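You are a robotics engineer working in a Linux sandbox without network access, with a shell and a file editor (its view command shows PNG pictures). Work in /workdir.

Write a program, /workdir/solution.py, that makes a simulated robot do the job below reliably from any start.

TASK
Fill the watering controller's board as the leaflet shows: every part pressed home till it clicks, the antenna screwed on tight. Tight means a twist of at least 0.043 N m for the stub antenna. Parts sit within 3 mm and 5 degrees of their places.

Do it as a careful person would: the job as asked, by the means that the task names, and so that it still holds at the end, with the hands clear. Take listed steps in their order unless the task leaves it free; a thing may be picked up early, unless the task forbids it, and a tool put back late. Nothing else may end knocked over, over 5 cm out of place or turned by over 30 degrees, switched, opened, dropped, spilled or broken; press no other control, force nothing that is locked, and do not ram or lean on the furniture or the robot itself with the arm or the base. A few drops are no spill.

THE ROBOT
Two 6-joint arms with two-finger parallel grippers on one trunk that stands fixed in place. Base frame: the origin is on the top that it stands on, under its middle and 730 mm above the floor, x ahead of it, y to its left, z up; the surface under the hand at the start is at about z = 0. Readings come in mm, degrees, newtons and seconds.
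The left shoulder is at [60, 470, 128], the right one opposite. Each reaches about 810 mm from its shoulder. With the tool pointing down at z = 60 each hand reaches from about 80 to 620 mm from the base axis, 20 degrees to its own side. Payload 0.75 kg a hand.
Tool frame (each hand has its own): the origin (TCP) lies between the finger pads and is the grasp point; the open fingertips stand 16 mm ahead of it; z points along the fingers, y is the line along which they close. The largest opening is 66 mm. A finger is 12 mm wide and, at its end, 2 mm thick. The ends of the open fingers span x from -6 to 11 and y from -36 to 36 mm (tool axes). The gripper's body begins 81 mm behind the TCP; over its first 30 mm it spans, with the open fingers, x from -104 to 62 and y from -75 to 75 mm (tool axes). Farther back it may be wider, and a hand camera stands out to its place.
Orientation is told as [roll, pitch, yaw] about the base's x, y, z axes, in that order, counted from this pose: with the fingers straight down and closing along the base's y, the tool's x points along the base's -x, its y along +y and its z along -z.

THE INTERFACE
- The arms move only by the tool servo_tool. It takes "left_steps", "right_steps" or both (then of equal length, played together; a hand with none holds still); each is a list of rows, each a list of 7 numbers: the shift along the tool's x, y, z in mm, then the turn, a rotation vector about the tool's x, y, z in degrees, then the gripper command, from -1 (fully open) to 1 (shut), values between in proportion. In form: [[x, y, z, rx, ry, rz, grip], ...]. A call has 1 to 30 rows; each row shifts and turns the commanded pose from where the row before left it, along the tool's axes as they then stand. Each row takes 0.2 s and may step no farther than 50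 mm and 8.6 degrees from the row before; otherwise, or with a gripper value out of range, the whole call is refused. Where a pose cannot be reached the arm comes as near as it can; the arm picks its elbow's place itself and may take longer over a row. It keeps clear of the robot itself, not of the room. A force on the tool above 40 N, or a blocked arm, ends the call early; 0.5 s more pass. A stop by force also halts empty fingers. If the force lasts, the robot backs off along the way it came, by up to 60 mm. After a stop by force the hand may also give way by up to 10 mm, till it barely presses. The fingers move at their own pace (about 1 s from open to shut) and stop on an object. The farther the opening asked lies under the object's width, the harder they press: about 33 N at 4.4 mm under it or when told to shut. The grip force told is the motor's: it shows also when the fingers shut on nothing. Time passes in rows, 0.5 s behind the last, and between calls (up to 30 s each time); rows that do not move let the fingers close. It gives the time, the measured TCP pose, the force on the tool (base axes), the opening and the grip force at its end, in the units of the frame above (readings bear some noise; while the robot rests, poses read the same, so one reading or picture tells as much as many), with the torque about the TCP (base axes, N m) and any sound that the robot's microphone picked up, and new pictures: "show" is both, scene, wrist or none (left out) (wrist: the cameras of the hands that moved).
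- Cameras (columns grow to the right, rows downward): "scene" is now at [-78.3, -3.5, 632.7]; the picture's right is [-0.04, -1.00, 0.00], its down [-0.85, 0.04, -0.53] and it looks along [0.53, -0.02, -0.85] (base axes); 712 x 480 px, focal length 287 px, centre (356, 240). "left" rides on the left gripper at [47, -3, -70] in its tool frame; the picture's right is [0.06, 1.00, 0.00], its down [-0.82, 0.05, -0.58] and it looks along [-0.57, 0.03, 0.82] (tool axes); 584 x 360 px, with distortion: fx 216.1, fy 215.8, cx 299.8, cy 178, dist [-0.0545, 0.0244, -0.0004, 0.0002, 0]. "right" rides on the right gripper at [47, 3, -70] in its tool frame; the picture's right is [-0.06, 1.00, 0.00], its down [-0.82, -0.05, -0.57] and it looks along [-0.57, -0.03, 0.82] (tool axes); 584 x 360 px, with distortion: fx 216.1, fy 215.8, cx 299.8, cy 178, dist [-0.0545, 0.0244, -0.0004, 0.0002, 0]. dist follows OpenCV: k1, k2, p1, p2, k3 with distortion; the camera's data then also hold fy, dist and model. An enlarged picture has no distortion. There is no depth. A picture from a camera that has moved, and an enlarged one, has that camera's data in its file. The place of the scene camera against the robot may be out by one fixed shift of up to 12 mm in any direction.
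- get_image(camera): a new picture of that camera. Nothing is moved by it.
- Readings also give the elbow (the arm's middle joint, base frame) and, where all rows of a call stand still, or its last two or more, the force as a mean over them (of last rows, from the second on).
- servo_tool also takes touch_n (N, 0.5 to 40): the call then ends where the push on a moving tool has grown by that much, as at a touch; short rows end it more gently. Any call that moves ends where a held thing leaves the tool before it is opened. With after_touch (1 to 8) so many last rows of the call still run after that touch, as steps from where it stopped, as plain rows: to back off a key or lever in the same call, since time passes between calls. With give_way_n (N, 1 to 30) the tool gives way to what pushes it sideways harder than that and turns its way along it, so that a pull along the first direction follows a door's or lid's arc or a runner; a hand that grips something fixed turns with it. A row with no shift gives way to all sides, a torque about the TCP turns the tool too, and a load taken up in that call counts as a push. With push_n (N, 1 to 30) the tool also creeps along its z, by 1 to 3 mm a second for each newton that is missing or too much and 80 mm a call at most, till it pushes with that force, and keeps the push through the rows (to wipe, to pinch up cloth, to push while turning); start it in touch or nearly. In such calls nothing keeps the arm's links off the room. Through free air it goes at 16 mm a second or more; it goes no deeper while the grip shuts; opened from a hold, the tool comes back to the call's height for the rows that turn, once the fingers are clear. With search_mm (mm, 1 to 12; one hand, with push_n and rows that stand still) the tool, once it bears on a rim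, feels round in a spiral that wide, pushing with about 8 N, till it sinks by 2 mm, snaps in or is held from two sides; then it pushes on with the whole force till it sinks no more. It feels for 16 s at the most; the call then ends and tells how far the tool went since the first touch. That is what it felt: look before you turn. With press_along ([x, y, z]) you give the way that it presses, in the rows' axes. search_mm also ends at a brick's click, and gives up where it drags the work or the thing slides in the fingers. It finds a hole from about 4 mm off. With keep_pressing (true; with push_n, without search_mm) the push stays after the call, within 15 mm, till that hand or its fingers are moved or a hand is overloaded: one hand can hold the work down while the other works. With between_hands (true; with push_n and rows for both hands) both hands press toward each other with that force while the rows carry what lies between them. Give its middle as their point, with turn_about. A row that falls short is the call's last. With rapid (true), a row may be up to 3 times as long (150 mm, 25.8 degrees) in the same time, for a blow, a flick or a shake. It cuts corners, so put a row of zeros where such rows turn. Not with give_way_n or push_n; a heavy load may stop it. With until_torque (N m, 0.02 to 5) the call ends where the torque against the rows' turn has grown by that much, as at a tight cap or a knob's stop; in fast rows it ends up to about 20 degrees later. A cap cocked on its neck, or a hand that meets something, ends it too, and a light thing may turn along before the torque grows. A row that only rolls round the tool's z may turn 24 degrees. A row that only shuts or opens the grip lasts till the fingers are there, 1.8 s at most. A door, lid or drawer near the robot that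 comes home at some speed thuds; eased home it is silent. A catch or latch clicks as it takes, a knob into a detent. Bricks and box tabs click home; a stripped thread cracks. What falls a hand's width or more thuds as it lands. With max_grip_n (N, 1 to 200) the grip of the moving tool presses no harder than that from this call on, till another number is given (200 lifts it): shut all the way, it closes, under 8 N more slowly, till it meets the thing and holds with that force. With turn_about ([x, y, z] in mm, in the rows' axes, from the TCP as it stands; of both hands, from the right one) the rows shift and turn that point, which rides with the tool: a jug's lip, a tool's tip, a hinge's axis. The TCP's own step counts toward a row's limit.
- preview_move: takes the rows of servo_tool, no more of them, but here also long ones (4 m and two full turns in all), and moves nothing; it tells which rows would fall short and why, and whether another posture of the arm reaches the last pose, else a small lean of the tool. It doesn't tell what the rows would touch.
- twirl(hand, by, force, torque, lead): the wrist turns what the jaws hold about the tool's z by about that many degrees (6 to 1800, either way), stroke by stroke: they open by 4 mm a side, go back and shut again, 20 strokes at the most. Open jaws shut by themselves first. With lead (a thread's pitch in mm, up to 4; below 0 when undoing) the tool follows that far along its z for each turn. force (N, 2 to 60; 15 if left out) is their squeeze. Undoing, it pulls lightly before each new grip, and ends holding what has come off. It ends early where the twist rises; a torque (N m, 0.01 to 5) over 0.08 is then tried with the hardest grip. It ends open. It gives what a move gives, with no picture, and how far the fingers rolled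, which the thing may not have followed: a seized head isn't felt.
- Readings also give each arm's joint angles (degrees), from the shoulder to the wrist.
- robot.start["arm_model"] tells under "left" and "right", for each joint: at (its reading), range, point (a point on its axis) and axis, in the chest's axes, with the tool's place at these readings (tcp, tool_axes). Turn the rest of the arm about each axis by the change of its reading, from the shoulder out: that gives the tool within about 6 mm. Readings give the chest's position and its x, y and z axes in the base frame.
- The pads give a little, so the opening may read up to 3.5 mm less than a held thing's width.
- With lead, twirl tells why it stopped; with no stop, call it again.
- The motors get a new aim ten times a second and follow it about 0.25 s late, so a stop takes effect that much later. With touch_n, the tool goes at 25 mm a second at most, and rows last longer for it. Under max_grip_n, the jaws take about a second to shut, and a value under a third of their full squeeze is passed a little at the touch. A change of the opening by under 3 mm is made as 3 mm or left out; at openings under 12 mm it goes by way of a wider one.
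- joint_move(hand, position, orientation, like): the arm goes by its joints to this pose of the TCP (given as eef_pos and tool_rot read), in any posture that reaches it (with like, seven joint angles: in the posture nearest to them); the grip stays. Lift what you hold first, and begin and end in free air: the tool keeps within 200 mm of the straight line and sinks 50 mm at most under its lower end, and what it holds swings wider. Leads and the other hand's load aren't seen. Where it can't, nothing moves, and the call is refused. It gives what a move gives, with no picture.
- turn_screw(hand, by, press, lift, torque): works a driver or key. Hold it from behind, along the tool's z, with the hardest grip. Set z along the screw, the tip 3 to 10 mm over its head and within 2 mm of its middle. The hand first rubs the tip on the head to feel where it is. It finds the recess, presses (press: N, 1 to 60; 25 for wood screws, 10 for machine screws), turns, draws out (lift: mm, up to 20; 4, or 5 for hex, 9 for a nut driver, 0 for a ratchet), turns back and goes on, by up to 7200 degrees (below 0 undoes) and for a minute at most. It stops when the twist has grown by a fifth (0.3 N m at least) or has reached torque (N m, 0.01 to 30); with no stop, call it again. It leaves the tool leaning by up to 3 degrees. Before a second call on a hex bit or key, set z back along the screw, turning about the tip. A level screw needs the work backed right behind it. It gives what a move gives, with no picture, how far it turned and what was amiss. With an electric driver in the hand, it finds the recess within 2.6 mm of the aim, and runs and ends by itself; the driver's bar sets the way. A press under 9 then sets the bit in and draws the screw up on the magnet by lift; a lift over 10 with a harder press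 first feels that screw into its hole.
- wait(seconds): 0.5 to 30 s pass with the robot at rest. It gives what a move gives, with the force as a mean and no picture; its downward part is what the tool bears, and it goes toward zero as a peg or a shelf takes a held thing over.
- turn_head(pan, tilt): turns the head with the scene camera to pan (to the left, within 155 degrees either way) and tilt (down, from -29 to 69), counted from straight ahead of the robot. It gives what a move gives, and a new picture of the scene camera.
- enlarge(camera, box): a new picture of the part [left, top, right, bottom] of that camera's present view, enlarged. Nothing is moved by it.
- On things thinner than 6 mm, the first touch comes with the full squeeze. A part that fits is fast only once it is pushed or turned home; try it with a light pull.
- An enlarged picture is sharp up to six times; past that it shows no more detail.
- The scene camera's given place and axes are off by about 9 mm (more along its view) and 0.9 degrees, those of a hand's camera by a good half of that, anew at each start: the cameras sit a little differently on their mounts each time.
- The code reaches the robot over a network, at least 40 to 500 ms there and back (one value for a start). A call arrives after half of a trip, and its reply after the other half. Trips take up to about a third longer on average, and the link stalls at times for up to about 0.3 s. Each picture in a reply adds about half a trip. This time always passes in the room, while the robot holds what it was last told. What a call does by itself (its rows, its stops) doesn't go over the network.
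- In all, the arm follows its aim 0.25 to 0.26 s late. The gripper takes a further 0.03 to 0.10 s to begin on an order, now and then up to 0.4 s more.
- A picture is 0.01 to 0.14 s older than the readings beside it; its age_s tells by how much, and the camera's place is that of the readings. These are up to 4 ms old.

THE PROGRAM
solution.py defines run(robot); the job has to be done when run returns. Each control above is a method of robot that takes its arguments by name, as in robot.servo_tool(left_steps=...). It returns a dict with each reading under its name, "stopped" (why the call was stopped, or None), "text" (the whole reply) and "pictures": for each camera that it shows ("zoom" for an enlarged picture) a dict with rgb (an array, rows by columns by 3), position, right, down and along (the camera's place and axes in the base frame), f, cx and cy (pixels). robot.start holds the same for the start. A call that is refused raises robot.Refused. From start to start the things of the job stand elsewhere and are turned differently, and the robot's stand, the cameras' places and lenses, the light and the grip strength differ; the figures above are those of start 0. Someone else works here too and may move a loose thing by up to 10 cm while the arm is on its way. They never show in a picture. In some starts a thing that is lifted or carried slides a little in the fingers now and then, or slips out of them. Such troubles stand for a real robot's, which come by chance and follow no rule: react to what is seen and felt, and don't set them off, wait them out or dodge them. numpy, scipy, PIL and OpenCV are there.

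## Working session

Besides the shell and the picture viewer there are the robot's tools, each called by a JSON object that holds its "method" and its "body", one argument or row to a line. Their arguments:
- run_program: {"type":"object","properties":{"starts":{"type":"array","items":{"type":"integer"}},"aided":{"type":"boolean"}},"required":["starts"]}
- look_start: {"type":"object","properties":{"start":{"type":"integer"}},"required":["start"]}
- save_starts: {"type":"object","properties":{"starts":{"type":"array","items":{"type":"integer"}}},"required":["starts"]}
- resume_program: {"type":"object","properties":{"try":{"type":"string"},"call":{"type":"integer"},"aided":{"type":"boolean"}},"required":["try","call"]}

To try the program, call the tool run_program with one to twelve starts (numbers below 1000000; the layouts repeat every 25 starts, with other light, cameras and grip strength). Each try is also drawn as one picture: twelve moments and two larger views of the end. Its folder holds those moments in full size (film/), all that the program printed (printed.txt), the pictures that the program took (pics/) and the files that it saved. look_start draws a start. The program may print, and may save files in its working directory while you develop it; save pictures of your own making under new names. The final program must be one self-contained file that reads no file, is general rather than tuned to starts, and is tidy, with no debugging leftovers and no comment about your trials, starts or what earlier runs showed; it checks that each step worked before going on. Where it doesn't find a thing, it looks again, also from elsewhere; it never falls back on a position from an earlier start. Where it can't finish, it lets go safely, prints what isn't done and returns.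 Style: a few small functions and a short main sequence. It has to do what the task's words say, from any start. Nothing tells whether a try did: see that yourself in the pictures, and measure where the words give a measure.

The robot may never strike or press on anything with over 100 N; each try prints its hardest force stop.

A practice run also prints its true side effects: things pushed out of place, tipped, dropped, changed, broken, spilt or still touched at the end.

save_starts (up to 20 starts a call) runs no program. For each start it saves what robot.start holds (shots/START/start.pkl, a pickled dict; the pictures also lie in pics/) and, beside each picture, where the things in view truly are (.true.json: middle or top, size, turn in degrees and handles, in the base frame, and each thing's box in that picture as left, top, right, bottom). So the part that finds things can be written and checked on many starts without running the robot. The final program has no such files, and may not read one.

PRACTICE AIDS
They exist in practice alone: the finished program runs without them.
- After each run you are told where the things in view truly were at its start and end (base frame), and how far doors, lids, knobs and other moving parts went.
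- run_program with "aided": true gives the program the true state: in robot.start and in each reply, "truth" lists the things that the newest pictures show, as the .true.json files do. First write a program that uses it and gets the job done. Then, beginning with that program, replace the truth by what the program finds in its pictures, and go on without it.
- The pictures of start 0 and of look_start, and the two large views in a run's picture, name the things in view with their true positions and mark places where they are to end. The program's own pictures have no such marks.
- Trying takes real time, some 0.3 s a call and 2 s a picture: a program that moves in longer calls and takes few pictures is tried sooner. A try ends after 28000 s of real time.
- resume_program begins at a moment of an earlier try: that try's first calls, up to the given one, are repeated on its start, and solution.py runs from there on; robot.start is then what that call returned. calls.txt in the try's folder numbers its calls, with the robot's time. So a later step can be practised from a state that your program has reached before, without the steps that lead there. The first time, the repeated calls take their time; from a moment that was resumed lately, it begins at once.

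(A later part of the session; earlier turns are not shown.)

```bash
cd /workdir && cat src/c_vision.py src/d_kine.py
```

```text
# ---------------------------------------------------------------- pictures

class View:
    """A picture without distortion, its colours balanced so that the bench is a grey of 1."""

    def __init__(self, picture, grey):
        self.picture, self.grey = picture, grey
        self.f, self.centre = picture['f'], np.array([picture['cx'] - 0.5, picture['cy'] - 0.5])
        self.rgb = picture['rgb'].astype(np.float32) / np.float32(grey)
        self.size = np.array(self.rgb.shape[1::-1])
        self.tones = tones(cv2.GaussianBlur(self.rgb, (0, 0), 0.7))

    def around(self, point, radius):
        """The part of the picture near a point, balanced on the bench right there."""
        low, high = (np.clip(self.pixels(point) + way * radius * self.f / point[2], 10 + 10 * way,
                             self.size - 10 + 10 * way).astype(int) for way in (-1, 1))
        rgb = self.picture['rgb'][low[1]:high[1], low[0]:high[0]]
        cx, cy = self.centre + 0.5 - low
        return View(dict(self.picture, rgb=rgb, cx=cx, cy=cy), bench_grey(rgb, self.grey))

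    def pixels(self, points):
        points = np.asarray(points, float)
        return self.centre + self.f * points[..., :2] / np.maximum(points[..., 2:], 1)

    def rays(self, pixels):
        flat = (np.asarray(pixels, float) - self.centre) / self.f
        return unit(np.concatenate([flat, np.ones_like(flat[..., :1])], -1))

    def shows(self, pixels, margin=0):
        return ((pixels >= margin) & (pixels <= self.size - 1 - margin)).all(-1)

    def sample(self, pixels):
        return cv2.remap(self.tones, np.float32(pixels), None, cv2.INTER_LINEAR,
                         borderMode=cv2.BORDER_REPLICATE)


def camera_pose(picture):
    axes = np.c_[picture['right'], picture['down'], picture['along']]
    return pose(picture['position'], Rotation.from_matrix(axes).as_matrix())


def tones(rgb):
    """Two chroma values and the logarithm of the brightness."""
    r, g, b = np.moveaxis(np.float32(rgb), -1, 0)
    level = (r + g + b) / 3 + 0.12
    return np.stack([(r - g) / level, (r + g - 2 * b) / (np.float32(1.732) * level), np.log(level / 1.12)], -1)


def bench_grey(rgb, usual=None):
    """The colour of the plain surfaces in a picture; the usual one where there are too few."""
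    pixels = np.float32(rgb[::3, ::3]).reshape(-1, 3) + 1
    balanced = pixels if usual is None else pixels / usual
    level = balanced.mean(1)
    plain = (np.ptp(balanced, axis=1) < 0.4 * level) & (level > np.percentile(level, 35))
    return np.median(pixels[plain], axis=0) if usual is None or plain.mean() > 0.25 else usual


def likeness(tone, colour):
    """How well these tones suit a surface of that colour, from 0 to 1, in shade or glare."""
    strength, light = np.hypot(tone[..., 0], tone[..., 1]), tone[..., 2]
    if colour in GREYS:
        low, high, tinge, least = GREYS[colour]
        like = sigmoid((light - low) / 0.1) * sigmoid((high - light) / 0.1) * sigmoid((tinge - strength) / 0.05)
        return np.maximum(like, least * sigmoid((max(tinge, 0.3) - strength) / 0.05))
    hue, weakest, spread = HUES[colour]
    weakest = np.maximum(weakest * np.exp(-1.6 * np.maximum(light + 0.5, 0)), 0.13)
    off = (np.degrees(np.arctan2(tone[..., 1], tone[..., 0])) - hue + 180) % 360 - 180
    return sigmoid((strength - weakest) / (0.2 * weakest)) * np.exp(-0.5 * (off / spread) ** 4)


# ---------------------------------------------------------------- fitting shapes to edges

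@dataclass
class Edges:
    """Marks on a shape's visible edges, and the evidence for an edge on a line across each."""
    points: np.ndarray
    pixels: np.ndarray
    normals: np.ndarray
    evidence: np.ndarray
    weight: np.ndarray
    source: np.ndarray


def visible_marks(view, solids, cam_thing, hiding, spacing):
    """Marks on the edges that the camera sees, with the solids on their inner and outer side."""
    eye, found = inv(cam_thing)[:3, 3], []
    for k, s in enumerate(solids):
        middle = apply(cam_thing, s.middle)
        if s.marked and view.shows(view.pixels(middle), -1.5 * view.f * s.radius / max(middle[2], 1)):
            gap = spacing * norm(middle) / view.f
            edge, share = s.marks(gap)
            points, way = s.along(edge, share)
            facing = (s.sides[edge] * (eye - points)[:, None]).sum(2) > 0
            sharp = (s.sides[edge].prod(1).sum(1) < 0.5) & (s.colour != 'line')
            keep = facing.any(1) & (sharp | ~facing.all(1))
            found.append(np.c_[points, way, s.sides[edge].sum(1), np.minimum(norm(way, axis=1) / gap, 1),
                               np.full(len(edge), k), edge, share][keep])
    found = np.vstack(found) if found else np.zeros((0, 13))
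    found = found[view.shows(view.pixels(apply(cam_thing, found[:, :3])), 3)]
    points, way = found[:, :3], unit(found[:, 3:6])
    sight = unit(points - eye)
    out = unit(np.cross(sight, way))
    out *= np.where((out * found[:, 6:9]).sum(1) < 0, -1, 1)[:, None]
    far = norm(points - eye, axis=1)
    everything = solids + moved(hiding, inv(cam_thing))
    aside = out * 1.5 / view.f
    first, depth = cast(everything, eye, np.vstack([sight, unit(sight - aside), unit(sight + aside)]))
    first, depth = first.reshape(3, -1), depth.reshape(3, -1)
    keep = (depth[0] > far - 0.15) & (first[1:] < len(solids)).all(0)
    return found[keep], out[keep], first[1, keep], first[2, keep]


def find_edges(view, solids, cam_thing, hiding, reach, spacing):
    found, out, inner, outer = visible_marks(view, solids, cam_thing, hiding, spacing)
    if len(found) < 8:
        return None
    points = found[:, :3]
    pixels = view.pixels(apply(cam_thing, points))
    tangents = unit(view.pixels(apply(cam_thing, points + 0.1 * unit(found[:, 3:6]))) - pixels)
    normals = tangents[:, ::-1] * [1, -1]
    outward = view.pixels(apply(cam_thing, points + 0.1 * out)) - pixels
    normals *= np.where((normals * outward).sum(1) < 0, -1, 1)[:, None]
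    line = pixels[:, None] + np.arange(-reach - 3, reach + 4)[None, :, None] * normals[:, None]
    tone = sum(view.sample(line + side * tangents[:, None]) for side in (-1.5, 0, 1.5)) / 3

    def across(values, by):
        return values[:, 3 + by:values.shape[1] - 3 + by]

    def suits(solid_index, by):
        result = np.zeros((len(points), 2 * reach + 1))
        for colour in set(colours[solid_index]) - {None, 'line'}:
            rows = colours[solid_index] == colour
            result[rows] = likeness(across(tone, by)[rows], colour)
        return result

    colours = np.array([s.colour for s in solids] + [None])
    step = norm((across(tone, 1) - across(tone, -1)) * [0.6, 0.6, 1], axis=2)
    inside, outside = suits(inner, -3), np.where(outer[:, None] < 0, 1 - 0.7 * suits(inner, 3), suits(outer, 3))
    crease = colours[inner] == colours[outer]
    evidence = step / (step + 0.08) * (0.25 + 0.75 * inside) * (0.4 + 0.6 * outside)
    printed = colours[found[:, 10].astype(int)] == 'line'
    light = tone[..., 2]
    ridge = np.maximum(across(light, 0) - np.maximum(across(light, -3), across(light, 3)), 0)
    evidence[printed] = (ridge / (ridge + 0.25))[printed]
    sharpness = np.where(printed[:, None], across(light, 0), step)
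    peak = (sharpness >= np.roll(sharpness, 1, 1)) & (sharpness > np.roll(sharpness, -1, 1))
    before, after = np.roll(sharpness, 1, 1), np.roll(sharpness, -1, 1)
    exact = np.arange(-reach, reach + 1) + np.clip(
        0.5 * (before - after) / np.minimum(before - 2 * sharpness + after, -1e-6), -0.5, 0.5)
    peak[:, [0, -1]] = False
    weight = found[:, 9] * np.where(crease & ~printed, 0.35, 1)
    return Edges(points, pixels, normals, np.stack([evidence * peak * view.shows(across(line, 0)), exact]),
                 weight, found[:, 10:])


def match_edges(view, edges, cam_thing, blur):
    """For each mark the likeliest edge: the miss in pixels, its trust, and the miss's slopes."""
    points = apply(cam_thing, edges.points)
    miss = edges.evidence[1] - ((view.pixels(points) - edges.pixels) * edges.normals).sum(1)[:, None]
    trust = edges.evidence[0] ** 2 * np.exp(-0.5 * (miss / blur) ** 2)
    rows, best = np.arange(len(points)), trust.argmax(1)
    pull = np.c_[edges.normals, -(edges.normals * points[:, :2]).sum(1) / points[:, 2]] * view.f / points[:, 2:]
    slopes = np.c_[pull, np.radians(np.cross(points - cam_thing[:3, 3], pull))]
    return miss[rows, best], trust[rows, best] / (trust[rows, best] + 0.04), slopes


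@dataclass
class Fit:
    pose: np.ndarray
    score: float = 0.0
    marks: float = 0.0
    spread: np.ndarray = field(default_factory=lambda: 1e4 * np.eye(6))  # covariance of `offset`
    merit: float = 0.0


def doubt(shift, turn, up=UP, height=None, tilt=None):
    """What is known of a pose beforehand: to so many mm and degrees, and better against `up`."""
    along, prior = np.outer(up, up), np.zeros((6, 6))
    prior[:3, :3] = along / (height or shift) ** 2 + (np.eye(3) - along) / shift ** 2
    prior[3:, 3:] = along / turn ** 2 + (np.eye(3) - along) / (tilt or turn) ** 2
    return prior


def fit(view, solids, guess, reach, prior, hiding=(), spacing=7):
    """Refine a pose in the camera's frame; its edges may lie up to `reach` pixels off."""
    T, hiding = guess, list(hiding)
    for reach in [r for r in (reach, reach // 2) if r > 4] + [4, 3]:
        edges = find_edges(view, solids, T, hiding, reach, spacing)
        if edges is None:
            return Fit(guess)
        for blur in np.maximum(reach * np.array([0.6, 0.45, 0.35, 0.25]), 0.8):
            miss, trust, slopes = match_edges(view, edges, T, blur)
            weight = trust * edges.weight / (1 + (miss / blur) ** 2) / blur ** 2 * 0.25
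            normal = slopes.T @ (slopes * weight[:, None]) + prior
            step = np.linalg.solve(normal, slopes.T @ (weight * miss) - prior @ offset(T, guess))
            T = pose(T[:3, 3] + step[:3], rot(step[3:]) @ T[:3, :3])
    trust = match_edges(view, edges, T, 0.8)[1]
    return Fit(T, np.average(trust, weights=edges.weight), edges.weight.sum(), inv(normal))


# ---------------------------------------------------------------- searching

def edge_directions(image, faint):
    """Cosine and sine of twice each edge's direction; edges under `faint` fade out."""
    gx, gy = (np.atleast_3d(cv2.Sobel(image, cv2.CV_32F, *order, scale=0.25)) for order in ((1, 0), (0, 1)))
    xx, yy, xy = (gx * gx).sum(2), (gy * gy).sum(2), (gx * gy).sum(2)
    return (xx - yy) / (xx + yy + faint ** 2), 2 * xy / (xx + yy + faint ** 2)


class Patch:
    """A coarse cut-out of a view, against which a shape is tried in many poses."""

    def __init__(self, view, point, radius, grain=1.0):
        self.view, self.step = view, max(grain * view.f / point[2], 1.0)
        ticks = np.arange(-int(radius / grain), int(radius / grain) + 1) * self.step
        self.grid = view.pixels(point) + np.stack(np.meshgrid(ticks, ticks), -1)
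        soft = tones(cv2.GaussianBlur(view.rgb, (0, 0), 0.4 * self.step))
        self.tones = cv2.remap(soft, np.float32(self.grid), None, cv2.INTER_LINEAR, borderMode=cv2.BORDER_REPLICATE)
        self.known = np.float32(view.shows(self.grid))
        self.votes = {}
        self.lines = [line * self.known for line in edge_directions(self.tones * np.float32([0.6, 0.6, 1]), 0.1)]

    def hide(self, solids):
        first = cast(solids, np.zeros(3), self.view.rays(self.grid).reshape(-1, 3))[0]
        self.known *= first.reshape(self.known.shape) < 0
        self.lines = [line * self.known for line in self.lines]

    def vote(self, colour):
        if colour not in self.votes:
            like = likeness(self.tones, colour) * (1 - np.hypot(*self.lines) * (colour == 'plain'))
            common = np.average(like, weights=self.known + 1e-6)
            self.votes[colour] = np.float32(np.log((0.9 * like + 0.1) / (0.9 * max(common, 0.2) + 0.1)) * self.known)
        return self.votes[colour]

    def scores(self, solids, cam_thing):
        """The shape's score at every shift within the patch, and where in that it stands now."""
        view = self.view
        corners = view.pixels(apply(cam_thing, np.vstack([s.corners for s in solids])))
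        low = np.clip((corners.min(0) - self.grid[0, 0]) / self.step - 1, 0, len(self.grid) - 2).astype(int)
        high = np.clip((corners.max(0) - self.grid[0, 0]) / self.step + 3, low + 2, len(self.grid)).astype(int)
        pixels = self.grid[low[1]:high[1], low[0]:high[0]]
        thing_cam = inv(cam_thing)
        first = cast(solids, thing_cam[:3, 3], view.rays(pixels).reshape(-1, 3) @ thing_cam[:3, :3].T)[0]
        colours = sorted({s.colour for s in solids})
        drawn = np.array([colours.index(s.colour) for s in solids] + [-1])[first].reshape(pixels.shape[:2])
        areas = np.float32(drawn[..., None] == np.arange(len(colours)))
        layers = [(self.vote(c), areas[..., k]) for k, c in enumerate(colours)]
        layers += [(3 * seen, line) for seen, line in zip(self.lines, edge_directions(areas, 0.4))]
        return sum(cv2.matchTemplate(seen, drawing, cv2.TM_CCORR) for seen, drawing in layers), low

    def score(self, solids, cam_thing):
        scores, (column, row) = self.scores(solids, cam_thing)
        return scores[row, column]

    def best_place(self, solids, cam_thing):
        """Slide the shape over the patch: the best score, and the pose carried to that place."""
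        scores, now = self.scores(solids, cam_thing)
        _, score, _, place = cv2.minMaxLoc(scores)
        centre = self.view.pixels(cam_thing[:3, 3])
        swing = turn_onto(*self.view.rays([centre, centre + (place - now) * self.step]))
        return score, pose(turn=swing) @ cam_thing


# ---------------------------------------------------------------- the arms' kinematics

SIDES = {'left': -1, 'right': 1}
DOWN = np.diag([-1.0, 1, -1])
UPPER_ARM, CRANK, FOREARM, HAND = 305.94, 11.31, 300.0, 199.8
LIMITS = np.array([[-175, -104, 2, -175, -105, -175], [175, 70, 178, 175, 126, 175]])


def shoulder(side):
    return np.array([60, -470 * side, 128.0])


def links(q, side):
    """The elbow, the wrist and the tool's pose at these joint angles."""
    swing = rot([0, 0, side * q[0]])
    elbow = shoulder(side) + swing @ rot([0, q[1] + CRANK, 0])[:, 2] * UPPER_ARM
    forearm = swing @ rot([0, q[1] + q[2], 0])
    wrist = elbow + FOREARM * forearm[:, 2]
    R = forearm @ rot([0, 0, side * q[3]]) @ rot([0, q[4], 0]) @ rot([0, 0, side * q[5]])
    return elbow, wrist, pose(wrist + HAND * R[:, 2], R)


def forward(q, side):
    return links(q, side)[2]


def inverse(T, side):
    """Joint angles for tool poses, elbow up and wrist bent down; NaN where out of reach."""
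    R = T[..., :3, :3]
    x, y, z = np.moveaxis(T[..., :3, 3] - HAND * R[..., 2] - shoulder(side), -1, 0)
    swing, span, slope = np.arctan2(y, x), np.sqrt(x * x + y * y + z * z), np.arctan2(np.hypot(x, y), z)
    with np.errstate(invalid='ignore'):
        upper = slope - np.arccos((UPPER_ARM ** 2 + span ** 2 - FOREARM ** 2) / (2 * UPPER_ARM * span))
        fore = slope + np.arccos((FOREARM ** 2 + span ** 2 - UPPER_ARM ** 2) / (2 * FOREARM * span))
    cs, ss, cf, sf = np.cos(swing), np.sin(swing), np.cos(fore), np.sin(fore)
    axes = np.stack([cs * cf, ss * cf, -sf, -ss, cs, 0 * cs, cs * sf, ss * sf, cf], -1)
    M = axes.reshape(R.shape) @ R
    crank = np.radians(CRANK)
    return np.degrees(np.stack([
        side * swing, upper - crank, fore - upper + crank, side * np.arctan2(M[..., 1, 2], M[..., 0, 2]),
        np.arccos(np.clip(M[..., 2, 2], -1, 1)), side * np.arctan2(M[..., 2, 1], -M[..., 2, 0])], -1))


def slack(q, side):
    """How far gravity bends each joint, and how far friction lets it trail its aim."""
    elbow, wrist, T = links(q, side)
    hand, origin = wrist + 90 * T[:3, 2], shoulder(side)
    hinge, roll = rot([0, 0, side * q[0]])[:, 1], unit(wrist - elbow)

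    def lever(point, pivot, axis):
        return np.cross(point - pivot, -UP) @ axis / 1000

    upper = 0.9 * lever(elbow, origin, hinge) + 0.5 * lever(wrist, origin, hinge) + lever(hand, origin, hinge)
    fore = 0.5 * lever(wrist, elbow, hinge) + lever(hand, elbow, hinge)
    sag = [0, 1.26 * upper, fore, 4.5 * side * lever(hand, wrist, roll),
           2.8 * lever(hand, wrist, unit(np.cross(roll, T[:3, 2]))), 0]
    return np.array(sag), np.array([0.15, 0.2 + 0.7 * abs(upper), 0.45, 0.18, 0.2, 0.17])


def yielding(q, side, point, force):
    """How far the joints' aims must lead for the tool to press with `force` at a point of its own."""
    here = apply(forward(q, side), point)
    levers = np.array([apply(forward(q + 0.01 * axis, side), point) - here for axis in np.eye(6)])
    return levers @ force / np.radians(0.01) / 1000 * [0.6, 0.2, 0.24, 1.8, 1.1, 4]


# ---------------------------------------------------------------- the gripper's shape

TIP = np.array([3.55, 0, 15.9])  # middle of the fingers' end edges


def finger(gap, way, *sections):
    return Solid([(x, way * (gap / 2 + y), z) for z, xs, ys in sections for x in xs for y in ys], 'dark')


def fingers(gap):
    end, back = (15.9, (-1.44, 8.55), (-0.08, 1.5)), (-42, (-23, 20), (5.9, 28))
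    return [finger(gap, way, end, back) for way in (-1, 1)]


def finger_roots(gap):
    return [finger(gap, way, (-28, (-18, 18), (4, 22)), (-40, (-30, 30), (4, 28)), (-78, (-30, 30), (4, 30)))
            for way in (-1, 1)]


HAND_BODY = [box(0, 0, 42, 152, -101, -76, 'dark'), box(51, 0, 26, 32, -95, -66, 'dark'),
             Solid([(x, y, z) for x, z in ((-30, -100), (-106, -98), (-116, -112), (-75, -140), (-30, -135))
                    for y in (-26, 26)], 'dark'),
             box(0, 0, 84, 84, -235, -85, 'dark', 25)]
FINGER_POINTS = edge_points(fingers(0.2), 5)
BODY_POINTS = edge_points(HAND_BODY[:3] + finger_roots(30), 18)
BODY_POINTS = np.vstack([BODY_POINTS, edge_points(HAND_BODY[3:], 40)])
```

```bash
cd /workdir && cat src/e_robot.py src/f_calibrate.py
```

```text
# ---------------------------------------------------------------- the robot

class Trouble(Exception):
    """A step did not go as planned."""


class Rig:
    """The link to the robot, with its newest readings."""

    def __init__(self, robot):
        self.robot, self.readings, self.clicks = robot, dict(robot.start), 0
        self.lenses = dict(robot.start['pictures'])
        self.greys = {camera: bench_grey(picture['rgb']) for camera, picture in self.lenses.items()}

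    def call(self, name, **arguments):
        try:
            reply = getattr(self.robot, name)(**arguments)
        except self.robot.Refused as refusal:
            raise Trouble(f'{name} was refused: {refusal}')
        self.readings.update(reply)
        self.clicks += sum('snap' in line or 'click' in line for line in reply['text'].split('\n') if 'heard' in line)
        return reply

    def zoom(self, camera, point, focal):
        """An enlarged view around a point in the camera's frame, with about that focal length."""
        lens = self.lenses[camera]
        size = np.array(lens['rgb'].shape[1::-1])
        half = size / 2 * min(lens['f'] / focal, 1)
        middle = np.clip([lens['cx'], lens['cy']] + lens['f'] * point[:2] / point[2], half, size - half)
        reply = self.call('enlarge', camera=camera, box=[*map(float, np.r_[middle - half, middle + half])])
        return View(reply['pictures']['zoom'], self.greys[camera])


class Arm:
    """One arm. Poses are true ones in the world; joint angles are as the motors read them."""
    LOW, HIGH = np.array([-30, -60, 20, -120, 15, -171]), np.array([150, 66, 165, 120, 121, 171])

    def __init__(self, rig, hand):
        self.rig, self.hand, self.side = rig, hand, SIDES[hand]
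        self.base, self.zero = np.eye(4), np.zeros(6)
        self.local = np.eye(4)  # correction from what the hand's camera saw where it now is
        self.mount = self.told_mount = inv(self.read_pose) @ camera_pose(rig.lenses[hand])
        self.aim, self.trail, self.grip = None, np.zeros(6), -1.0
        self.parked, self.load = False, np.zeros((0, 3))

    def reading(self, name):
        return self.rig.readings[f'{self.hand}_{name}']

    @property
    def read_pose(self):
        turn = Rotation.from_euler('xyz', self.reading('tool_rot'), degrees=True).as_matrix()
        return pose(self.reading('eef_pos'), turn @ DOWN)

    @property
    def q(self):
        q, coarse = inverse(self.read_pose, self.side), np.delete(self.reading('joint angles'), 2)
        return q if (abs(q - coarse) < 2).all() else coarse

    @property
    def tool(self):
        return self.tool_at(self.q)

    @property
    def camera(self):
        return self.tool @ self.mount

    def tool_at(self, q):
        return self.local @ self.base @ forward(q + self.zero, self.side)

    def joints(self, T):
        return inverse(inv(self.local @ self.base) @ T, self.side) - self.zero

    def strain(self, T):
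        """How near poses come to the joints' limits or to a stretched arm; infinite beyond."""
        q = self.joints(T)
        room = np.nan_to_num(np.minimum(q - self.LOW, self.HIGH - q), nan=-1).min(-1)
        return np.where(room > 0, 3 * np.exp(-abs(room) / 9), np.inf)

    def look(self, point, focal):
        return self.rig.zoom(self.hand, apply(inv(self.camera), point), focal)

    def own_fingers(self):
        """The fingers in the camera's frame."""
        gap = self.reading('finger_gap')
        return moved(fingers(gap + 1) + finger_roots(gap), inv(self.mount))

    def jump(self, q):
        """Go by the joints, through free air."""
        sag, band = slack(q, self.side)
        self.trail = np.clip((q - self.q) / band / 2, -1, 1)
        aim = q - sag + band * self.trail
        T = forward(aim, self.side)
        angles = Rotation.from_matrix(T[:3, :3] @ DOWN).as_euler('xyz', degrees=True)
        self.aim, self.parked = None, False
        reply = self.rig.call('joint_move', hand=self.hand, position=T[:3, 3].tolist(),
                              orientation=angles.tolist(), like=np.insert(aim, 2, 0).tolist())
        if reply['stopped']:
            raise Trouble(reply['stopped'])
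        self.aim = aim

    def servo(self, steps, **options):
        """Play steps of the tool (shift and turn) with the present grip."""
        rows = [[*map(float, step), self.grip] for step in steps]
        aim, self.aim, self.parked = self.aim, None, False
        for first in range(0, len(rows), 30):
            reply = self.rig.call('servo_tool', **{f'{self.hand}_steps': rows[first:first + 30]}, **options)
            if reply['stopped']:
                raise Trouble(reply['stopped'])
        self.aim = aim

    def follow(self, path):
        """Lead the joints along a path, aiming off by what they will sag and trail."""
        q = self.q
        sag, band = slack(q, self.side)
        surplus = 0 if self.aim is None else self.aim - (q - sag + band * self.trail)
        aim, steps = q - sag + band * self.trail + surplus, []
        for target in path:
            sag, band = slack(target, self.side)
            way = np.clip((target - q) / 0.12, -1, 1) ** 3
            self.trail = self.trail * (1 - abs(way)) + way
            surplus = surplus * np.exp(-(np.abs(target - q).max() / 3) ** 2)
            q, last, aim = target, aim, target - sag + band * self.trail + surplus
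            steps += steps_between(forward(last, self.side), forward(aim, self.side))
        self.servo(steps + [np.zeros(6)])
        self.aim = aim if self.aim is not None and abs(self.q - q).max() < 4 else None

    def lead(self, by):
        """Move the joints' aims on by these angles, as for a push."""
        aim = self.q if self.aim is None else self.aim
        self.servo(steps_between(forward(aim, self.side), forward(aim + by, self.side)) + [np.zeros(6)])
        self.aim = None if self.aim is None else aim + by

    def glide(self, T, pace=20):
        """Go the straight way to a pose, `pace` mm in each row."""
        start = self.tool
        count = int(max(apart(start, T) / (pace, 6))) + 1
        path = self.joints(np.array([nudged(start, offset(T, start) * k / count) for k in range(1, count + 1)]))
        if not ((path > self.LOW - 6) & (path < self.HIGH + 3)).all():
            raise Trouble('the way leads out of reach')
        self.follow(path)

    def raised(self, q, terrain):
        """The posture lifted from the shoulder till the hand and its load are well over everything."""
        points = np.vstack([BODY_POINTS, finger_points(self.reading('finger_gap')), self.load])
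        for _ in range(4):
            T = self.tool_at(q)
            rise = max(15 - terrain.clearance(apply(T, points), 24), 58 - apply(T, points)[:, 2].min(), 0)
            q = q - np.eye(6)[1] * np.degrees(min(rise, 60) / norm(T[:2, 3] - shoulder(self.side)[:2]))
        return q

    def travel(self, end, terrain):
        """Go up, across, and down to another posture."""
        def leg(a, b, pace):
            count = int(max(*apart(self.tool_at(a), self.tool_at(b)) / (pace, 7.5), abs(b - a).max() / 7.5)) + 1
            return list(np.linspace(a, b, count + 1)[1:])

        high = self.raised(self.q, terrain), self.raised(end, terrain)
        if self.aim is None:
            self.follow(leg(self.q, high[0], 25))
            self.jump(self.raised(high[0] - np.eye(6)[1] * 4, terrain))
        across = [self.raised(q, terrain) for q in leg(*high, 38)]
        self.follow(leg(self.q, high[0], 25) + across + leg(high[1], end, 20))

    def miss(self, T):
        """How far the fingertips are from where this pose has them."""
        return apply(self.tool, TIP) - apply(T, TIP)

    def set_gap(self, gap):
        self.grip = float(np.clip(1 - gap / 33, -1, 1))
        self.servo([np.zeros(6)])


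def steps_between(A, B):
    """Equal steps from one pose to another, each short enough for one row."""
    length, angle = apart(A, B)
    count = int(max(length / 48, angle / 8.4)) + 1
    poses = [nudged(A, offset(B, A) * k / count) for k in range(count + 1)]
    return [offset(inv(a) @ b, np.eye(4)) for a, b in zip(poses, poses[1:])]


# ---------------------------------------------------------------- calibration

BOARD_BULK = [s for s in BOARD if s.colour not in ('line', 'any')]
# Views of the board for one arm: place aimed at on its own side, distance, turn and lean of the hand.
SIGHTS = [((40, 0), 200, 0, (0, 0)), ((60, 20), 110, 0, (0, 10)), ((80, -30), 100, -80, (-25, 0)),
          ((20, 30), 100, 10, (20, -25)), ((90, 40), 100, 80, (25, 15)), ((60, -40), 100, 165, (0, -20)),
          ((90, 0), 90, 120, (-10, 30))]


def parking(arm):
    return inverse(pose((250, -520 * arm.side, 330), DOWN), arm.side)


def on_level(camera, rays, height):
    """Where rays of a camera meet a level plane."""
    rays = rays @ camera[:3, :3].T
    return camera[:3, 3] + rays * (height - camera[2, 3]) / np.minimum(rays[..., 2:], -0.05)


def level(T):
    """The board's pose with the tilt and the height that it must have."""
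    return pose((*T[:2, 3], BOARD_TOP), turn_onto(T[:3, 2], UP) @ T[:3, :3])


def board_guesses(view, camera):
    """Poses of the board that suit the large green patches in the picture."""
    green = np.uint8((likeness(view.tones, 'board') > 0.5) & (norm(view.tones[..., :2], axis=2) > 0.25))
    green = cv2.morphologyEx(cv2.morphologyEx(green, cv2.MORPH_OPEN, np.ones((3, 3))), cv2.MORPH_CLOSE, np.ones((5, 5)))
    for outline in cv2.findContours(green, cv2.RETR_EXTERNAL, cv2.CHAIN_APPROX_SIMPLE)[0]:
        ground = on_level(camera, view.rays(outline[:, 0]), BOARD_TOP)
        middle, size, angle = cv2.minAreaRect(np.float32(ground[:, :2]))
        if 200 < max(size) < 350 and 130 < min(size) < 260:
            angle += 90 * (size[1] > size[0])
            yield from (pose((*middle, BOARD_TOP), rot([0, 0, angle + half])) for half in (0, 180))


def search_board(view, guess, hiding, radius, seated=()):
    """Fit the board where the guess may be out by `radius` mm and some degrees."""
    ray = view.rays(view.size / 2)
    centre = ray * (guess[:3, 3] @ guess[:3, 2]) / (ray @ guess[:3, 2])
    span = 0.5 * centre[2] * view.size[1] / view.f + 30
    patch = Patch(view, centre, span + radius, span / 60)
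    patch.hide(hiding)
    near = [s for s in [*BOARD_BULK, *seated]
            if norm(apply(guess, s.middle) - centre) + s.radius < span * 1.3 or span > 130]
    tries = [patch.best_place(near, pose(turn=rot(ray * turn)) @ guess) for turn in (-6, -3, 0, 3, 6)] if near else []
    return fit(view, [*BOARD, *seated], max(tries, key=lambda t: t[0], default=(0, guess))[1], 20, doubt(20, 20), hiding)


def see_fingers(arm):
    """The fit of the open fingers in the hand's own picture, if it is a good one."""
    view = arm.look(apply(arm.tool, (0, 0, 5)), 420)
    found = fit(view, fingers(arm.reading('finger_gap')), inv(arm.mount), 40, doubt(5, 1))
    note('fingers', found.score)  #D
    return [found] if found.score > 0.7 else []


def sight_poses(arm, board):
    """The places of SIGHTS with the hand's pose for each, leaning outward as far as its reach needs."""
    for (u, v), distance, turn, lean in SIGHTS:
        target = apply(board, (arm.side * u, v, 0))
        outward = unit(np.cross(target - shoulder(arm.side), UP))
        for extra in (0, 10, 20, 30, 40):
            R = rot(outward * extra) @ rot([-arm.side * lean[0], lean[1], 0]) @ rot([0, 0, -arm.side * turn]) @ DOWN
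            T = pose(target - R[:, 2] * distance, R)
            if arm.strain(T) < 2:
                yield target, T
                break


def calibrate(arm, board):
    """Learn the joints' zero errors and the camera's true place from views of board and fingers."""
    sights, tips = [], []

    def adopt(x):
        arm.base, arm.zero, arm.mount = pose(x[:3]), x[3:9], arm.told_mount @ nudged(np.eye(4), x[9:])
        return x

    def whitened(T, found, floor):
        spread = found.spread + np.diag(np.repeat(np.square(floor), 3))
        return np.linalg.solve(np.linalg.cholesky(spread), offset(T, found.pose))

    def misses(x):
        adopt(x)
        return np.concatenate(
            [x / [15, 15, 3, 1, 0.4, 0.4, 2, 2, 2, 4, 4, 4, 0.7, 0.7, 0.7]]
            + [whitened(inv(arm.tool_at(q) @ arm.mount) @ board, found, (0.4, 0.12)) for q, found in sights]
            + [whitened(inv(arm.mount), found, (0.1, 0.1)) for found in tips])

    x = adopt(np.zeros(15))
    for target, T in sight_poses(arm, board):
        arm.jump(arm.joints(T))
        if not tips:
            tips = see_fingers(arm)
            x = adopt(least_squares(misses, x).x)
        view = arm.look(target, 260 if T[2, 3] > 170 else 380)
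        found = search_board(view, inv(arm.camera) @ board, arm.own_fingers(), 50 if len(sights) < 3 else 20)
        note('sight', found.score)  #D
        if found.score > 0.55:
            sights.append((arm.q, found))
        x = adopt(least_squares(misses, x, loss='soft_l1').x)
    note('calibrated', arm.hand, x, np.sqrt(np.mean(misses(x)[15:] ** 2)) if sights else 0)  #D
    return len(tips) > 0 and len(sights) >= 4
```

```bash
cd /workdir && cat src/g_search.py src/h_plan.py src/i_bench.py
```

```text
# ---------------------------------------------------------------- finding the parts

@dataclass(eq=False)
class Part:
    name: str
    pose: np.ndarray
    handled: bool = False

    @property
    def kind(self):
        return KINDS[self.name]

    @property
    def middle(self):
        return apply(self.pose, self.kind.middle)

    @property
    def solids(self):
        return moved(self.kind.solids, self.pose)

    def covers(self, point, margin):
        return min(s.distance(point) for s in self.solids) < margin


def find_mat(view, camera, board):
    """The mat's pose, sought all round its usual place under the board."""
    usual = inv(camera) @ pose((*apply(board, (0, 40, 0))[:2], MAT_TOP), board[:3, :3])
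    guesses = [usual]
    for radius in (450, 500, 560):
        guess = Patch(view, usual[:3, 3], radius, 4).best_place(MAT, usual)[1]
        guesses.append(inv(camera) @ pose(on_level(camera, unit(guess[:3, 3]), MAT_TOP), board[:3, :3]))
    fits = [fit(view, MAT, guess, 16, doubt(30, 5, camera[2, :3], 0.5, 0.1)) for guess in guesses]
    return camera @ max(fits, key=lambda f: f.score).pose


def lying_poses(kind, step=15):
    """A kind's resting poses under every turn about the vertical."""
    return [pose(turn=rot([0, 0, turn])) @ rest for rest, _ in kind.rests
            for turn in range(0, 1 if kind.round and abs(rest[2, 2]) > 0.9 else 360, step)]


def any_poses(kind, step=20):
    """A kind's poses under every turn, each just touching the ground."""
    count = np.arange(int(41000 / step ** 2)) + 0.5
    z, around = 1 - 2 * count / len(count), 2.39996 * count * (not kind.round)
    ups = np.c_[np.sqrt(1 - z * z) * np.cos(around), np.sqrt(1 - z * z) * np.sin(around), z][::1 + 7 * kind.round]
    turns = [rot([0, 0, turn]) @ turn_onto(up, UP) for up in ups for turn in range(0, 360, step)]
    return [pose(-(kind.corners @ R[2]).min() * UP, R) for R in turns]


def search(view, camera, kind, point, ground, poses, radius, hiding=(), beside=(), keep=5):
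    """The best fit among poses of a kind near a point; its `merit` ranks it against others."""
    sight = unit(apply(inv(camera), point))
    patch = Patch(view, apply(inv(camera), point), kind.radius + radius, 1.2)
    patch.hide(hiding)
    tries = []
    for T in poses:
        middle = apply(T, kind.middle)
        T = shifted(T, on_level(camera, sight, ground + middle[2]) - middle)
        tries.append(patch.best_place(kind.solids, inv(camera) @ T))
    chosen, fits = [], []
    for _, T in sorted(tries, key=lambda t: -t[0]):
        if len(chosen) < keep and all(apart(T, other)[1] > 25 for other in chosen):
            chosen.append(T)
    reach = int(4 * view.f / apply(inv(camera), point)[2]) + 2
    for T in chosen:
        for height, tilt in ((1, 1.5), (3, 15)):
            prior = doubt(10, 15, camera[2, :3], height, tilt)
            found = fit(view, kind.solids, T, reach, prior, [*hiding, *beside], 0.3 * reach + 1)
            found.merit = found.score * patch.score(kind.solids, found.pose) * (1 if tilt < 5 else 0.95)
            fits.append(found)
    return max(fits, key=lambda f: f.merit)


def spots(view, camera, mat, board):
    """Places on the work area where something stands out from the bench."""
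    small = cv2.resize(view.rgb, None, fx=1 / 8, fy=1 / 8, interpolation=cv2.INTER_AREA)
    plain = cv2.medianBlur(np.uint8(np.clip(small * 120, 0, 255)), 19) / 120
    contrast = norm((view.tones - tones(cv2.resize(plain, tuple(view.size)))) * [1, 1, 0.6], axis=2)
    contrast += np.hypot(*edge_directions(view.tones, 0.15)) * 0.5
    pixels = np.dstack(np.meshgrid(*map(np.arange, view.size)))
    points = on_level(camera, view.rays(pixels), MAT_TOP + 5)
    on_mat, on_board = apply(inv(mat), points), apply(inv(board), points)
    free = (on_mat[..., 1] < 175) & (abs(on_mat[..., 0]) < 520) & (points[..., 0] > 60)
    free &= (abs(on_board[..., 0]) > 146) | (abs(on_board[..., 1] - 3) > 108)
    free = np.uint8(free & (norm(abs(points[..., :2]) - shoulder(-1)[:2], axis=2) > 125))
    front = apply(inv(camera) @ mat, [(u, -160, -MAT_TOP / 2) for u in (-400, 400)])
    cv2.line(free, *view.pixels(front).astype(int), 0, 11)
    mass = cv2.GaussianBlur(np.minimum(contrast, 0.6) * np.float32(free), (0, 0), 9)
    peaks = (mass >= cv2.dilate(mass, np.ones((31, 31)))) & (mass > 0.09) & view.shows(pixels, 12)
    return list(points[peaks])


def best_view(views, camera, point):
    return min(views, key=lambda v: (abs(v.pixels(apply(inv(camera), point)) / v.size - 0.5)).max())


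def drop_to_rest(part, way, terrain):
    """How far a part must slide along a way to just touch the ground."""
    skin = apply(part.pose, part.kind.skin)
    return next((by for by in np.arange(30, -30, -0.25) if terrain.clearance(skin + by * way, 0) >= 0), 0)


def identify(views, camera, terrain, places, wanted, known, poses_of):
    """Parts of the wanted kinds at these places, the most telling fits first."""
    found, wanted = [], list(wanted)
    for names in ({n for n in wanted if KINDS[n].colour in HUES}, {n for n in wanted if KINDS[n].colour in GREYS}):
        candidates, poses = [], {name: poses_of(KINDS[name]) for name in names}
        for point in places:
            if any(part.covers(point, 6) for part in known + found):
                continue
            view = best_view(views, camera, point).around(apply(inv(camera), point), 75)
            near = Patch(view, apply(inv(camera), point), 22).tones
            for name in sorted(n for n in names if likeness(near, KINDS[n].colour).sum() > 60):
                seen = search(view, camera, KINDS[name], point, terrain.ground(point), poses[name], 20, keep=3)
                part = Part(name, camera @ seen.pose)
                sight = unit(part.middle - camera[:3, 3])
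                candidates.append((seen, Part(name, shifted(part.pose, sight * drop_to_rest(part, sight, terrain)))))
        for seen, part in sorted(candidates, key=lambda c: -c[0].merit):
            clash = any(other.covers(part.middle, 4) or part.covers(other.middle, 4) for other in known + found)
            if part.name in wanted and seen.score > 0.5 and terrain.behind(part.middle) < 5 and not clash:
                wanted.remove(part.name)
                found.append(part)
                note('found', part.name, part.middle, tilt_of(part.pose), seen.score, seen.merit)  #D
    return found


# ---------------------------------------------------------------- planning grips

SLACK = 13.0  # how much wider than a part the fingers open
STANDOFF = 38.0  # from how far the hand looks at a part before it takes it


def robot_feet():
    plates = [disc(*shoulder(side)[:2], across, 0, top, 'dark') for side in SIDES.values()
              for across, top in ((230, 25), (150, 130))]
    return plates + [disc(0, 0, 110, 0, 25, 'dark'), disc(-10, 0, 80, 0, 700, 'dark')]


class Terrain:
    """The height of everything on the bench. What stands behind the mat counts as a steep slope."""
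    CELL, CORNER, SIZE = 2.0, np.array([-200, -750]), (550, 750)

    def __init__(self, mat, solids):
        self.places = np.dstack(np.meshgrid(*map(np.arange, self.SIZE), indexing='ij')) * self.CELL + self.CORNER
        heights = np.zeros(self.SIZE, np.float32)
        for s in sorted(moved(MAT, mat) + robot_feet() + solids, key=lambda s: s.corners[:, 2].max()):
            outline = cv2.convexHull(np.int32(self.cells(s.corners)[:, ::-1]))
            cv2.fillConvexPoly(heights, outline, float(s.corners[:, 2].max()))
        self.mat = mat
        self.heights = np.maximum(heights, np.float32(np.minimum(1.6 * self.behind(self.places), 260)))
        self.widened = {by: cv2.dilate(self.heights, cv2.getStructuringElement(cv2.MORPH_ELLIPSE, (by + 1, by + 1)))
                        for by in (2, 10, 24)}
        self.widened[0] = cv2.erode(heights, np.ones((3, 3)))

    def behind(self, points):
        """How far points lie behind the mat's back edge."""
        return (points[..., :2] - self.mat[:2, 3]) @ self.mat[:2, 1] - 160

    def ground(self, point):
        return point[2] - self.clearance(point[None], 0)

    def cells(self, points):
        return np.clip(np.round((points[..., :2] - self.CORNER) / self.CELL).astype(int), 0, np.array(self.SIZE) - 1)

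    def clearance(self, points, by):
        """The least height of each set of points over whatever lies within `by` mm of them."""
        cells = self.cells(points)
        return (points[..., 2] - self.widened[by][cells[..., 0], cells[..., 1]]).min(-1)

    def free_spot(self, near):
        """The middle of a level, empty patch close to a place."""
        flat = cv2.morphologyEx(self.heights, cv2.MORPH_GRADIENT, np.ones((3, 3))) < 0.5
        room = cv2.distanceTransform(np.uint8(flat), cv2.DIST_L2, 5) * self.CELL
        worth = np.minimum(room, 45) + 0.3 * np.minimum(room, 90) - 0.2 * norm(self.places - near[:2], axis=2)
        best = np.unravel_index(np.where((self.heights < MAT_TOP + 1) & (self.places[..., 0] > 90), worth, -999).argmax(),
                                self.SIZE)
        return np.r_[self.places[best], self.heights[best]]


def finger_points(width):
    """Points on the fingers, both shut on that width and opened for it."""
    return np.vstack([FINGER_POINTS + [0, gap / 2, 0] * np.sign(FINGER_POINTS[:, 1:2] + 1e-6)
                      for gap in (width, width + SLACK)])


@dataclass
class Grip:
    pose: np.ndarray  # of the tool in the part's frame
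    width: float
    cost: float
    firm: bool  # good for pressing the part home


@functools.cache
def grips(name):
    """All ways to take a part by two opposite faces with the fingers clear of the rest of it."""
    kind, found = KINDS[name], []
    for solid, turn in itertools.product(kind.holds, range(0, 360, 30 if kind.round else 90)):
        closing = rot([0, 0, turn])[:, 1]
        width = np.ptp(solid.corners @ closing)
        others = [s for s in kind.solids if s is not solid and s.marked and not kind.round]
        for lean in range(-180, 180, 10) if width < 66 - SLACK else ():
            way = rot(closing * lean) @ -UP
            R = np.c_[np.cross(closing, way), closing, way]
            taken = 0
            for depth in (4, 2.5, 1.2, 0, -1.2, -2.5):
                G = pose(solid.middle + depth * way - R @ (TIP * [not kind.round or lean != 0, 1, 1]), R)
                points = apply(G, finger_points(width))
                if taken < 4 and all(s.distance(points).min() > 1.4 for s in others):
                    firm = solid is kind.handle and abs(lean) <= (0 if kind.round else 50)
                    found.append(Grip(G, width, 0.2 * (4 - depth) + (solid is not kind.handle), firm))
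                    taken += 1
    return found


def grip_costs(arms, terrain, name, P):
    """For each arm and grip, how awkward it is with the part at this pose; infinite if it won't do."""
    options = grips(name)
    costs = np.full((len(arms), len(options)), np.inf)
    T = P @ np.array([grip.pose for grip in options])
    rows = np.flatnonzero(T[:, 2, 2] < -0.45)
    T = T[rows]
    back, lifted = T @ pose(-STANDOFF * UP), pose(STANDOFF * UP) @ T
    strain = np.array([np.max([arm.strain(way) for way in (T, back, lifted)], axis=0) for arm in arms])
    for row, tool, effort in zip(rows, T, strain.T):
        if np.isfinite(effort).any():
            costs[:, row] = effort + hand_cost(terrain, tool, options[row].width)
    return costs


def hand_cost(terrain, T, width):
    """Grows with the hand's lean and its nearness to other things; infinite where it would touch."""
    body = terrain.clearance(apply(T, BODY_POINTS), 10) - 4
    if body < 0:
        return np.inf
    tips = terrain.clearance(apply(T, finger_points(width)), 2) - 1
    return np.inf if tips < 0 else 3 * (1 + T[2, 2]) + 1.5 * np.exp(-tips) + 1.5 * np.exp(-body / 6)


@dataclass
class Move:
    arm: Arm
    grip: Grip
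    target: np.ndarray
    final: bool


def resting_places(terrain, part):
    """Poses in which a part could be put down for a new grip, each with the risk that it tips."""
    anchors = [part.middle, (150, 0), (300, 260), (300, -260)]
    spots = {tuple(terrain.free_spot(np.array(anchor, float))) for anchor in anchors}
    for spot, (rest, margin), turn in itertools.product(sorted(spots), part.kind.rests, range(0, 360, 30)):
        if margin > 7:
            T = pose(turn=rot([0, 0, turn])) @ rest
            yield shifted(T, spot - apply(T, part.kind.middle) * [1, 1, 0]), 30 / margin


def plan(arms, terrain, part, goals, shunned):
    """The first move on the easiest way to a goal, by way of the bench if one grip won't do."""
    options = grips(part.name)
    taking = grip_costs(arms, terrain, part.name, part.pose) + [2 * grip.cost for grip in options]
    for a, arm in enumerate(arms):
        for n, grip in enumerate(options):
            taking[a, n] += shunned(arm, grip)
    seating = np.array([2 * grip_costs(arms, terrain, part.name, goal) for goal in goals])
    seating[..., [not grip.firm for grip in options]] = np.inf
    targets, onward = list(goals), seating
    if (taking + seating).min() > 12:
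        places, risks = zip(*resting_places(terrain, part))
        placing = np.array([grip_costs(arms, terrain, part.name, place) for place in places])
        targets += places
        for _ in range(3):
            holding = onward.min(0) + [2 * grip.cost for grip in options]
            lying = (placing + holding).min((1, 2)) + risks + 5
            onward = np.concatenate([seating, placing + lying[:, None, None]])
    total = taking + onward
    if not np.isfinite(total.min()):
        raise Trouble(f'no way to get the {part.name} to its place')
    target, a, n = np.unravel_index(total.argmin(), total.shape)
    note('plan', arms[a].hand, n, options[n].width, 'lean', 180 - tilt_of(part.pose @ options[n].pose), 180 - tilt_of(targets[target] @ options[n].pose), 'to', targets[target][:3, 3], tilt_of(targets[target]), 'cost', total.min())  #D
    return Move(arms[a], options[n], targets[target], target < len(goals))


# ---------------------------------------------------------------- the bench

class Bench:
    """What is known of the board and of the things around it."""

    def __init__(self, rig):
        self.rig, self.arms = rig, [Arm(rig, hand) for hand in SIDES]
        self.camera = self.board = self.mat = None
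        self.loose, self.seated, self.fixtures, self.mistaken = [], [], [], []

    @property
    def fitted(self):
        """The solids of the seated parts, in the board's frame."""
        return [s for part in self.seated for s in part.solids]

    def terrain(self, without=None, parts=True):
        board = [s for s in BOARD if s.colour != 'line'] + self.fitted
        others = [s for part in self.loose if part is not without and parts for s in part.solids]
        return Terrain(self.mat, moved(board, self.board) + self.fixtures + others)

    def park(self, keep=None):
        for arm in self.arms:
            if arm is not keep and not arm.parked:
                arm.local = np.eye(4)
                if self.mat is None:
                    arm.jump(parking(arm))
                else:
                    arm.travel(parking(arm), self.terrain())
                arm.parked = True

    def see_board(self):
        """Find the board from the head. The first time, this also settles where that camera is."""
        self.park()
        picture = self.rig.call('get_image', camera='scene')['pictures']['scene']
        whole = View(picture, self.rig.greys['scene'])
        camera = camera_pose(picture) if self.camera is None else self.camera
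        guesses = [*board_guesses(whole, camera), *[self.board] * (self.board is not None)]
        if not guesses:
            raise Trouble('the board is not in view')
        view = self.rig.zoom('scene', apply(inv(camera), guesses[0][:3, 3]), 1150)
        found = max((search_board(view, inv(camera) @ guess, [], 25, self.fitted) for guess in guesses),
                    key=lambda f: f.score)
        note('board', found.score, (camera @ found.pose)[:3, 3])  #D
        if found.score < 0.45:
            raise Trouble('the board is not clear to see')
        self.board = level(camera @ found.pose)
        if self.camera is None:
            self.camera = self.board @ inv(found.pose)
            self.mat = find_mat(whole, self.camera, self.board)

    def set_up(self):
        """Find the board and calibrate both arms on it, anew where it has been moved meanwhile."""
        self.park()
        self.rig.call('turn_head', pan=0, tilt=58)
        self.see_board()
        for arm in self.arms:
            for _ in range(4):
                board = self.board
                good = calibrate(arm, board)
                self.see_board()
                if good and (apart(board, self.board) < (1.5, 0.7)).all():
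                    break
            else:
                raise Trouble(f'the {arm.hand} arm could not be calibrated')

    @property
    def missing(self):
        """The kinds of the parts that are neither seated nor known to lie somewhere."""
        names = [name for name, kind in KINDS.items() for _ in kind.seats]
        for part in self.loose + self.seated:
            names.remove(part.name)
        return names

    def gather(self, views, camera, places, poses_of):
        """Look for the missing parts at these places in the views."""
        wanted = self.missing + ['holder'] * (not self.fixtures)
        wanted = [name for name in wanted if name != 'antenna' or self.fixtures]
        known = self.loose + self.mistaken + [Part(part.name, self.board @ part.pose) for part in self.seated]
        for part in identify(views, camera, self.terrain(parts=False), places, wanted, known, poses_of):
            if part.name == 'holder':
                self.fixtures, part = moved(HOLDER, part.pose), Part('antenna', part.pose @ IN_HOLDER)
            self.loose.append(part)

    def survey(self, name):
        """Look over the bench from the head, ever more thoroughly till a part of that kind is found."""
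        self.see_board()
        views = [self.rig.zoom('scene', apply(inv(self.camera), (x, y, 15)), 1100)
                 for x in (190, 420) for y in (310, 0, -310)]
        places = [point for view in views for point in spots(view, self.camera, self.mat, self.board)
                  if best_view(views, self.camera, point) is view]
        for poses_of in (lying_poses, any_poses):
            self.gather(views, self.camera, places, poses_of)
            if any(part.name == name for part in self.loose):
                return
```

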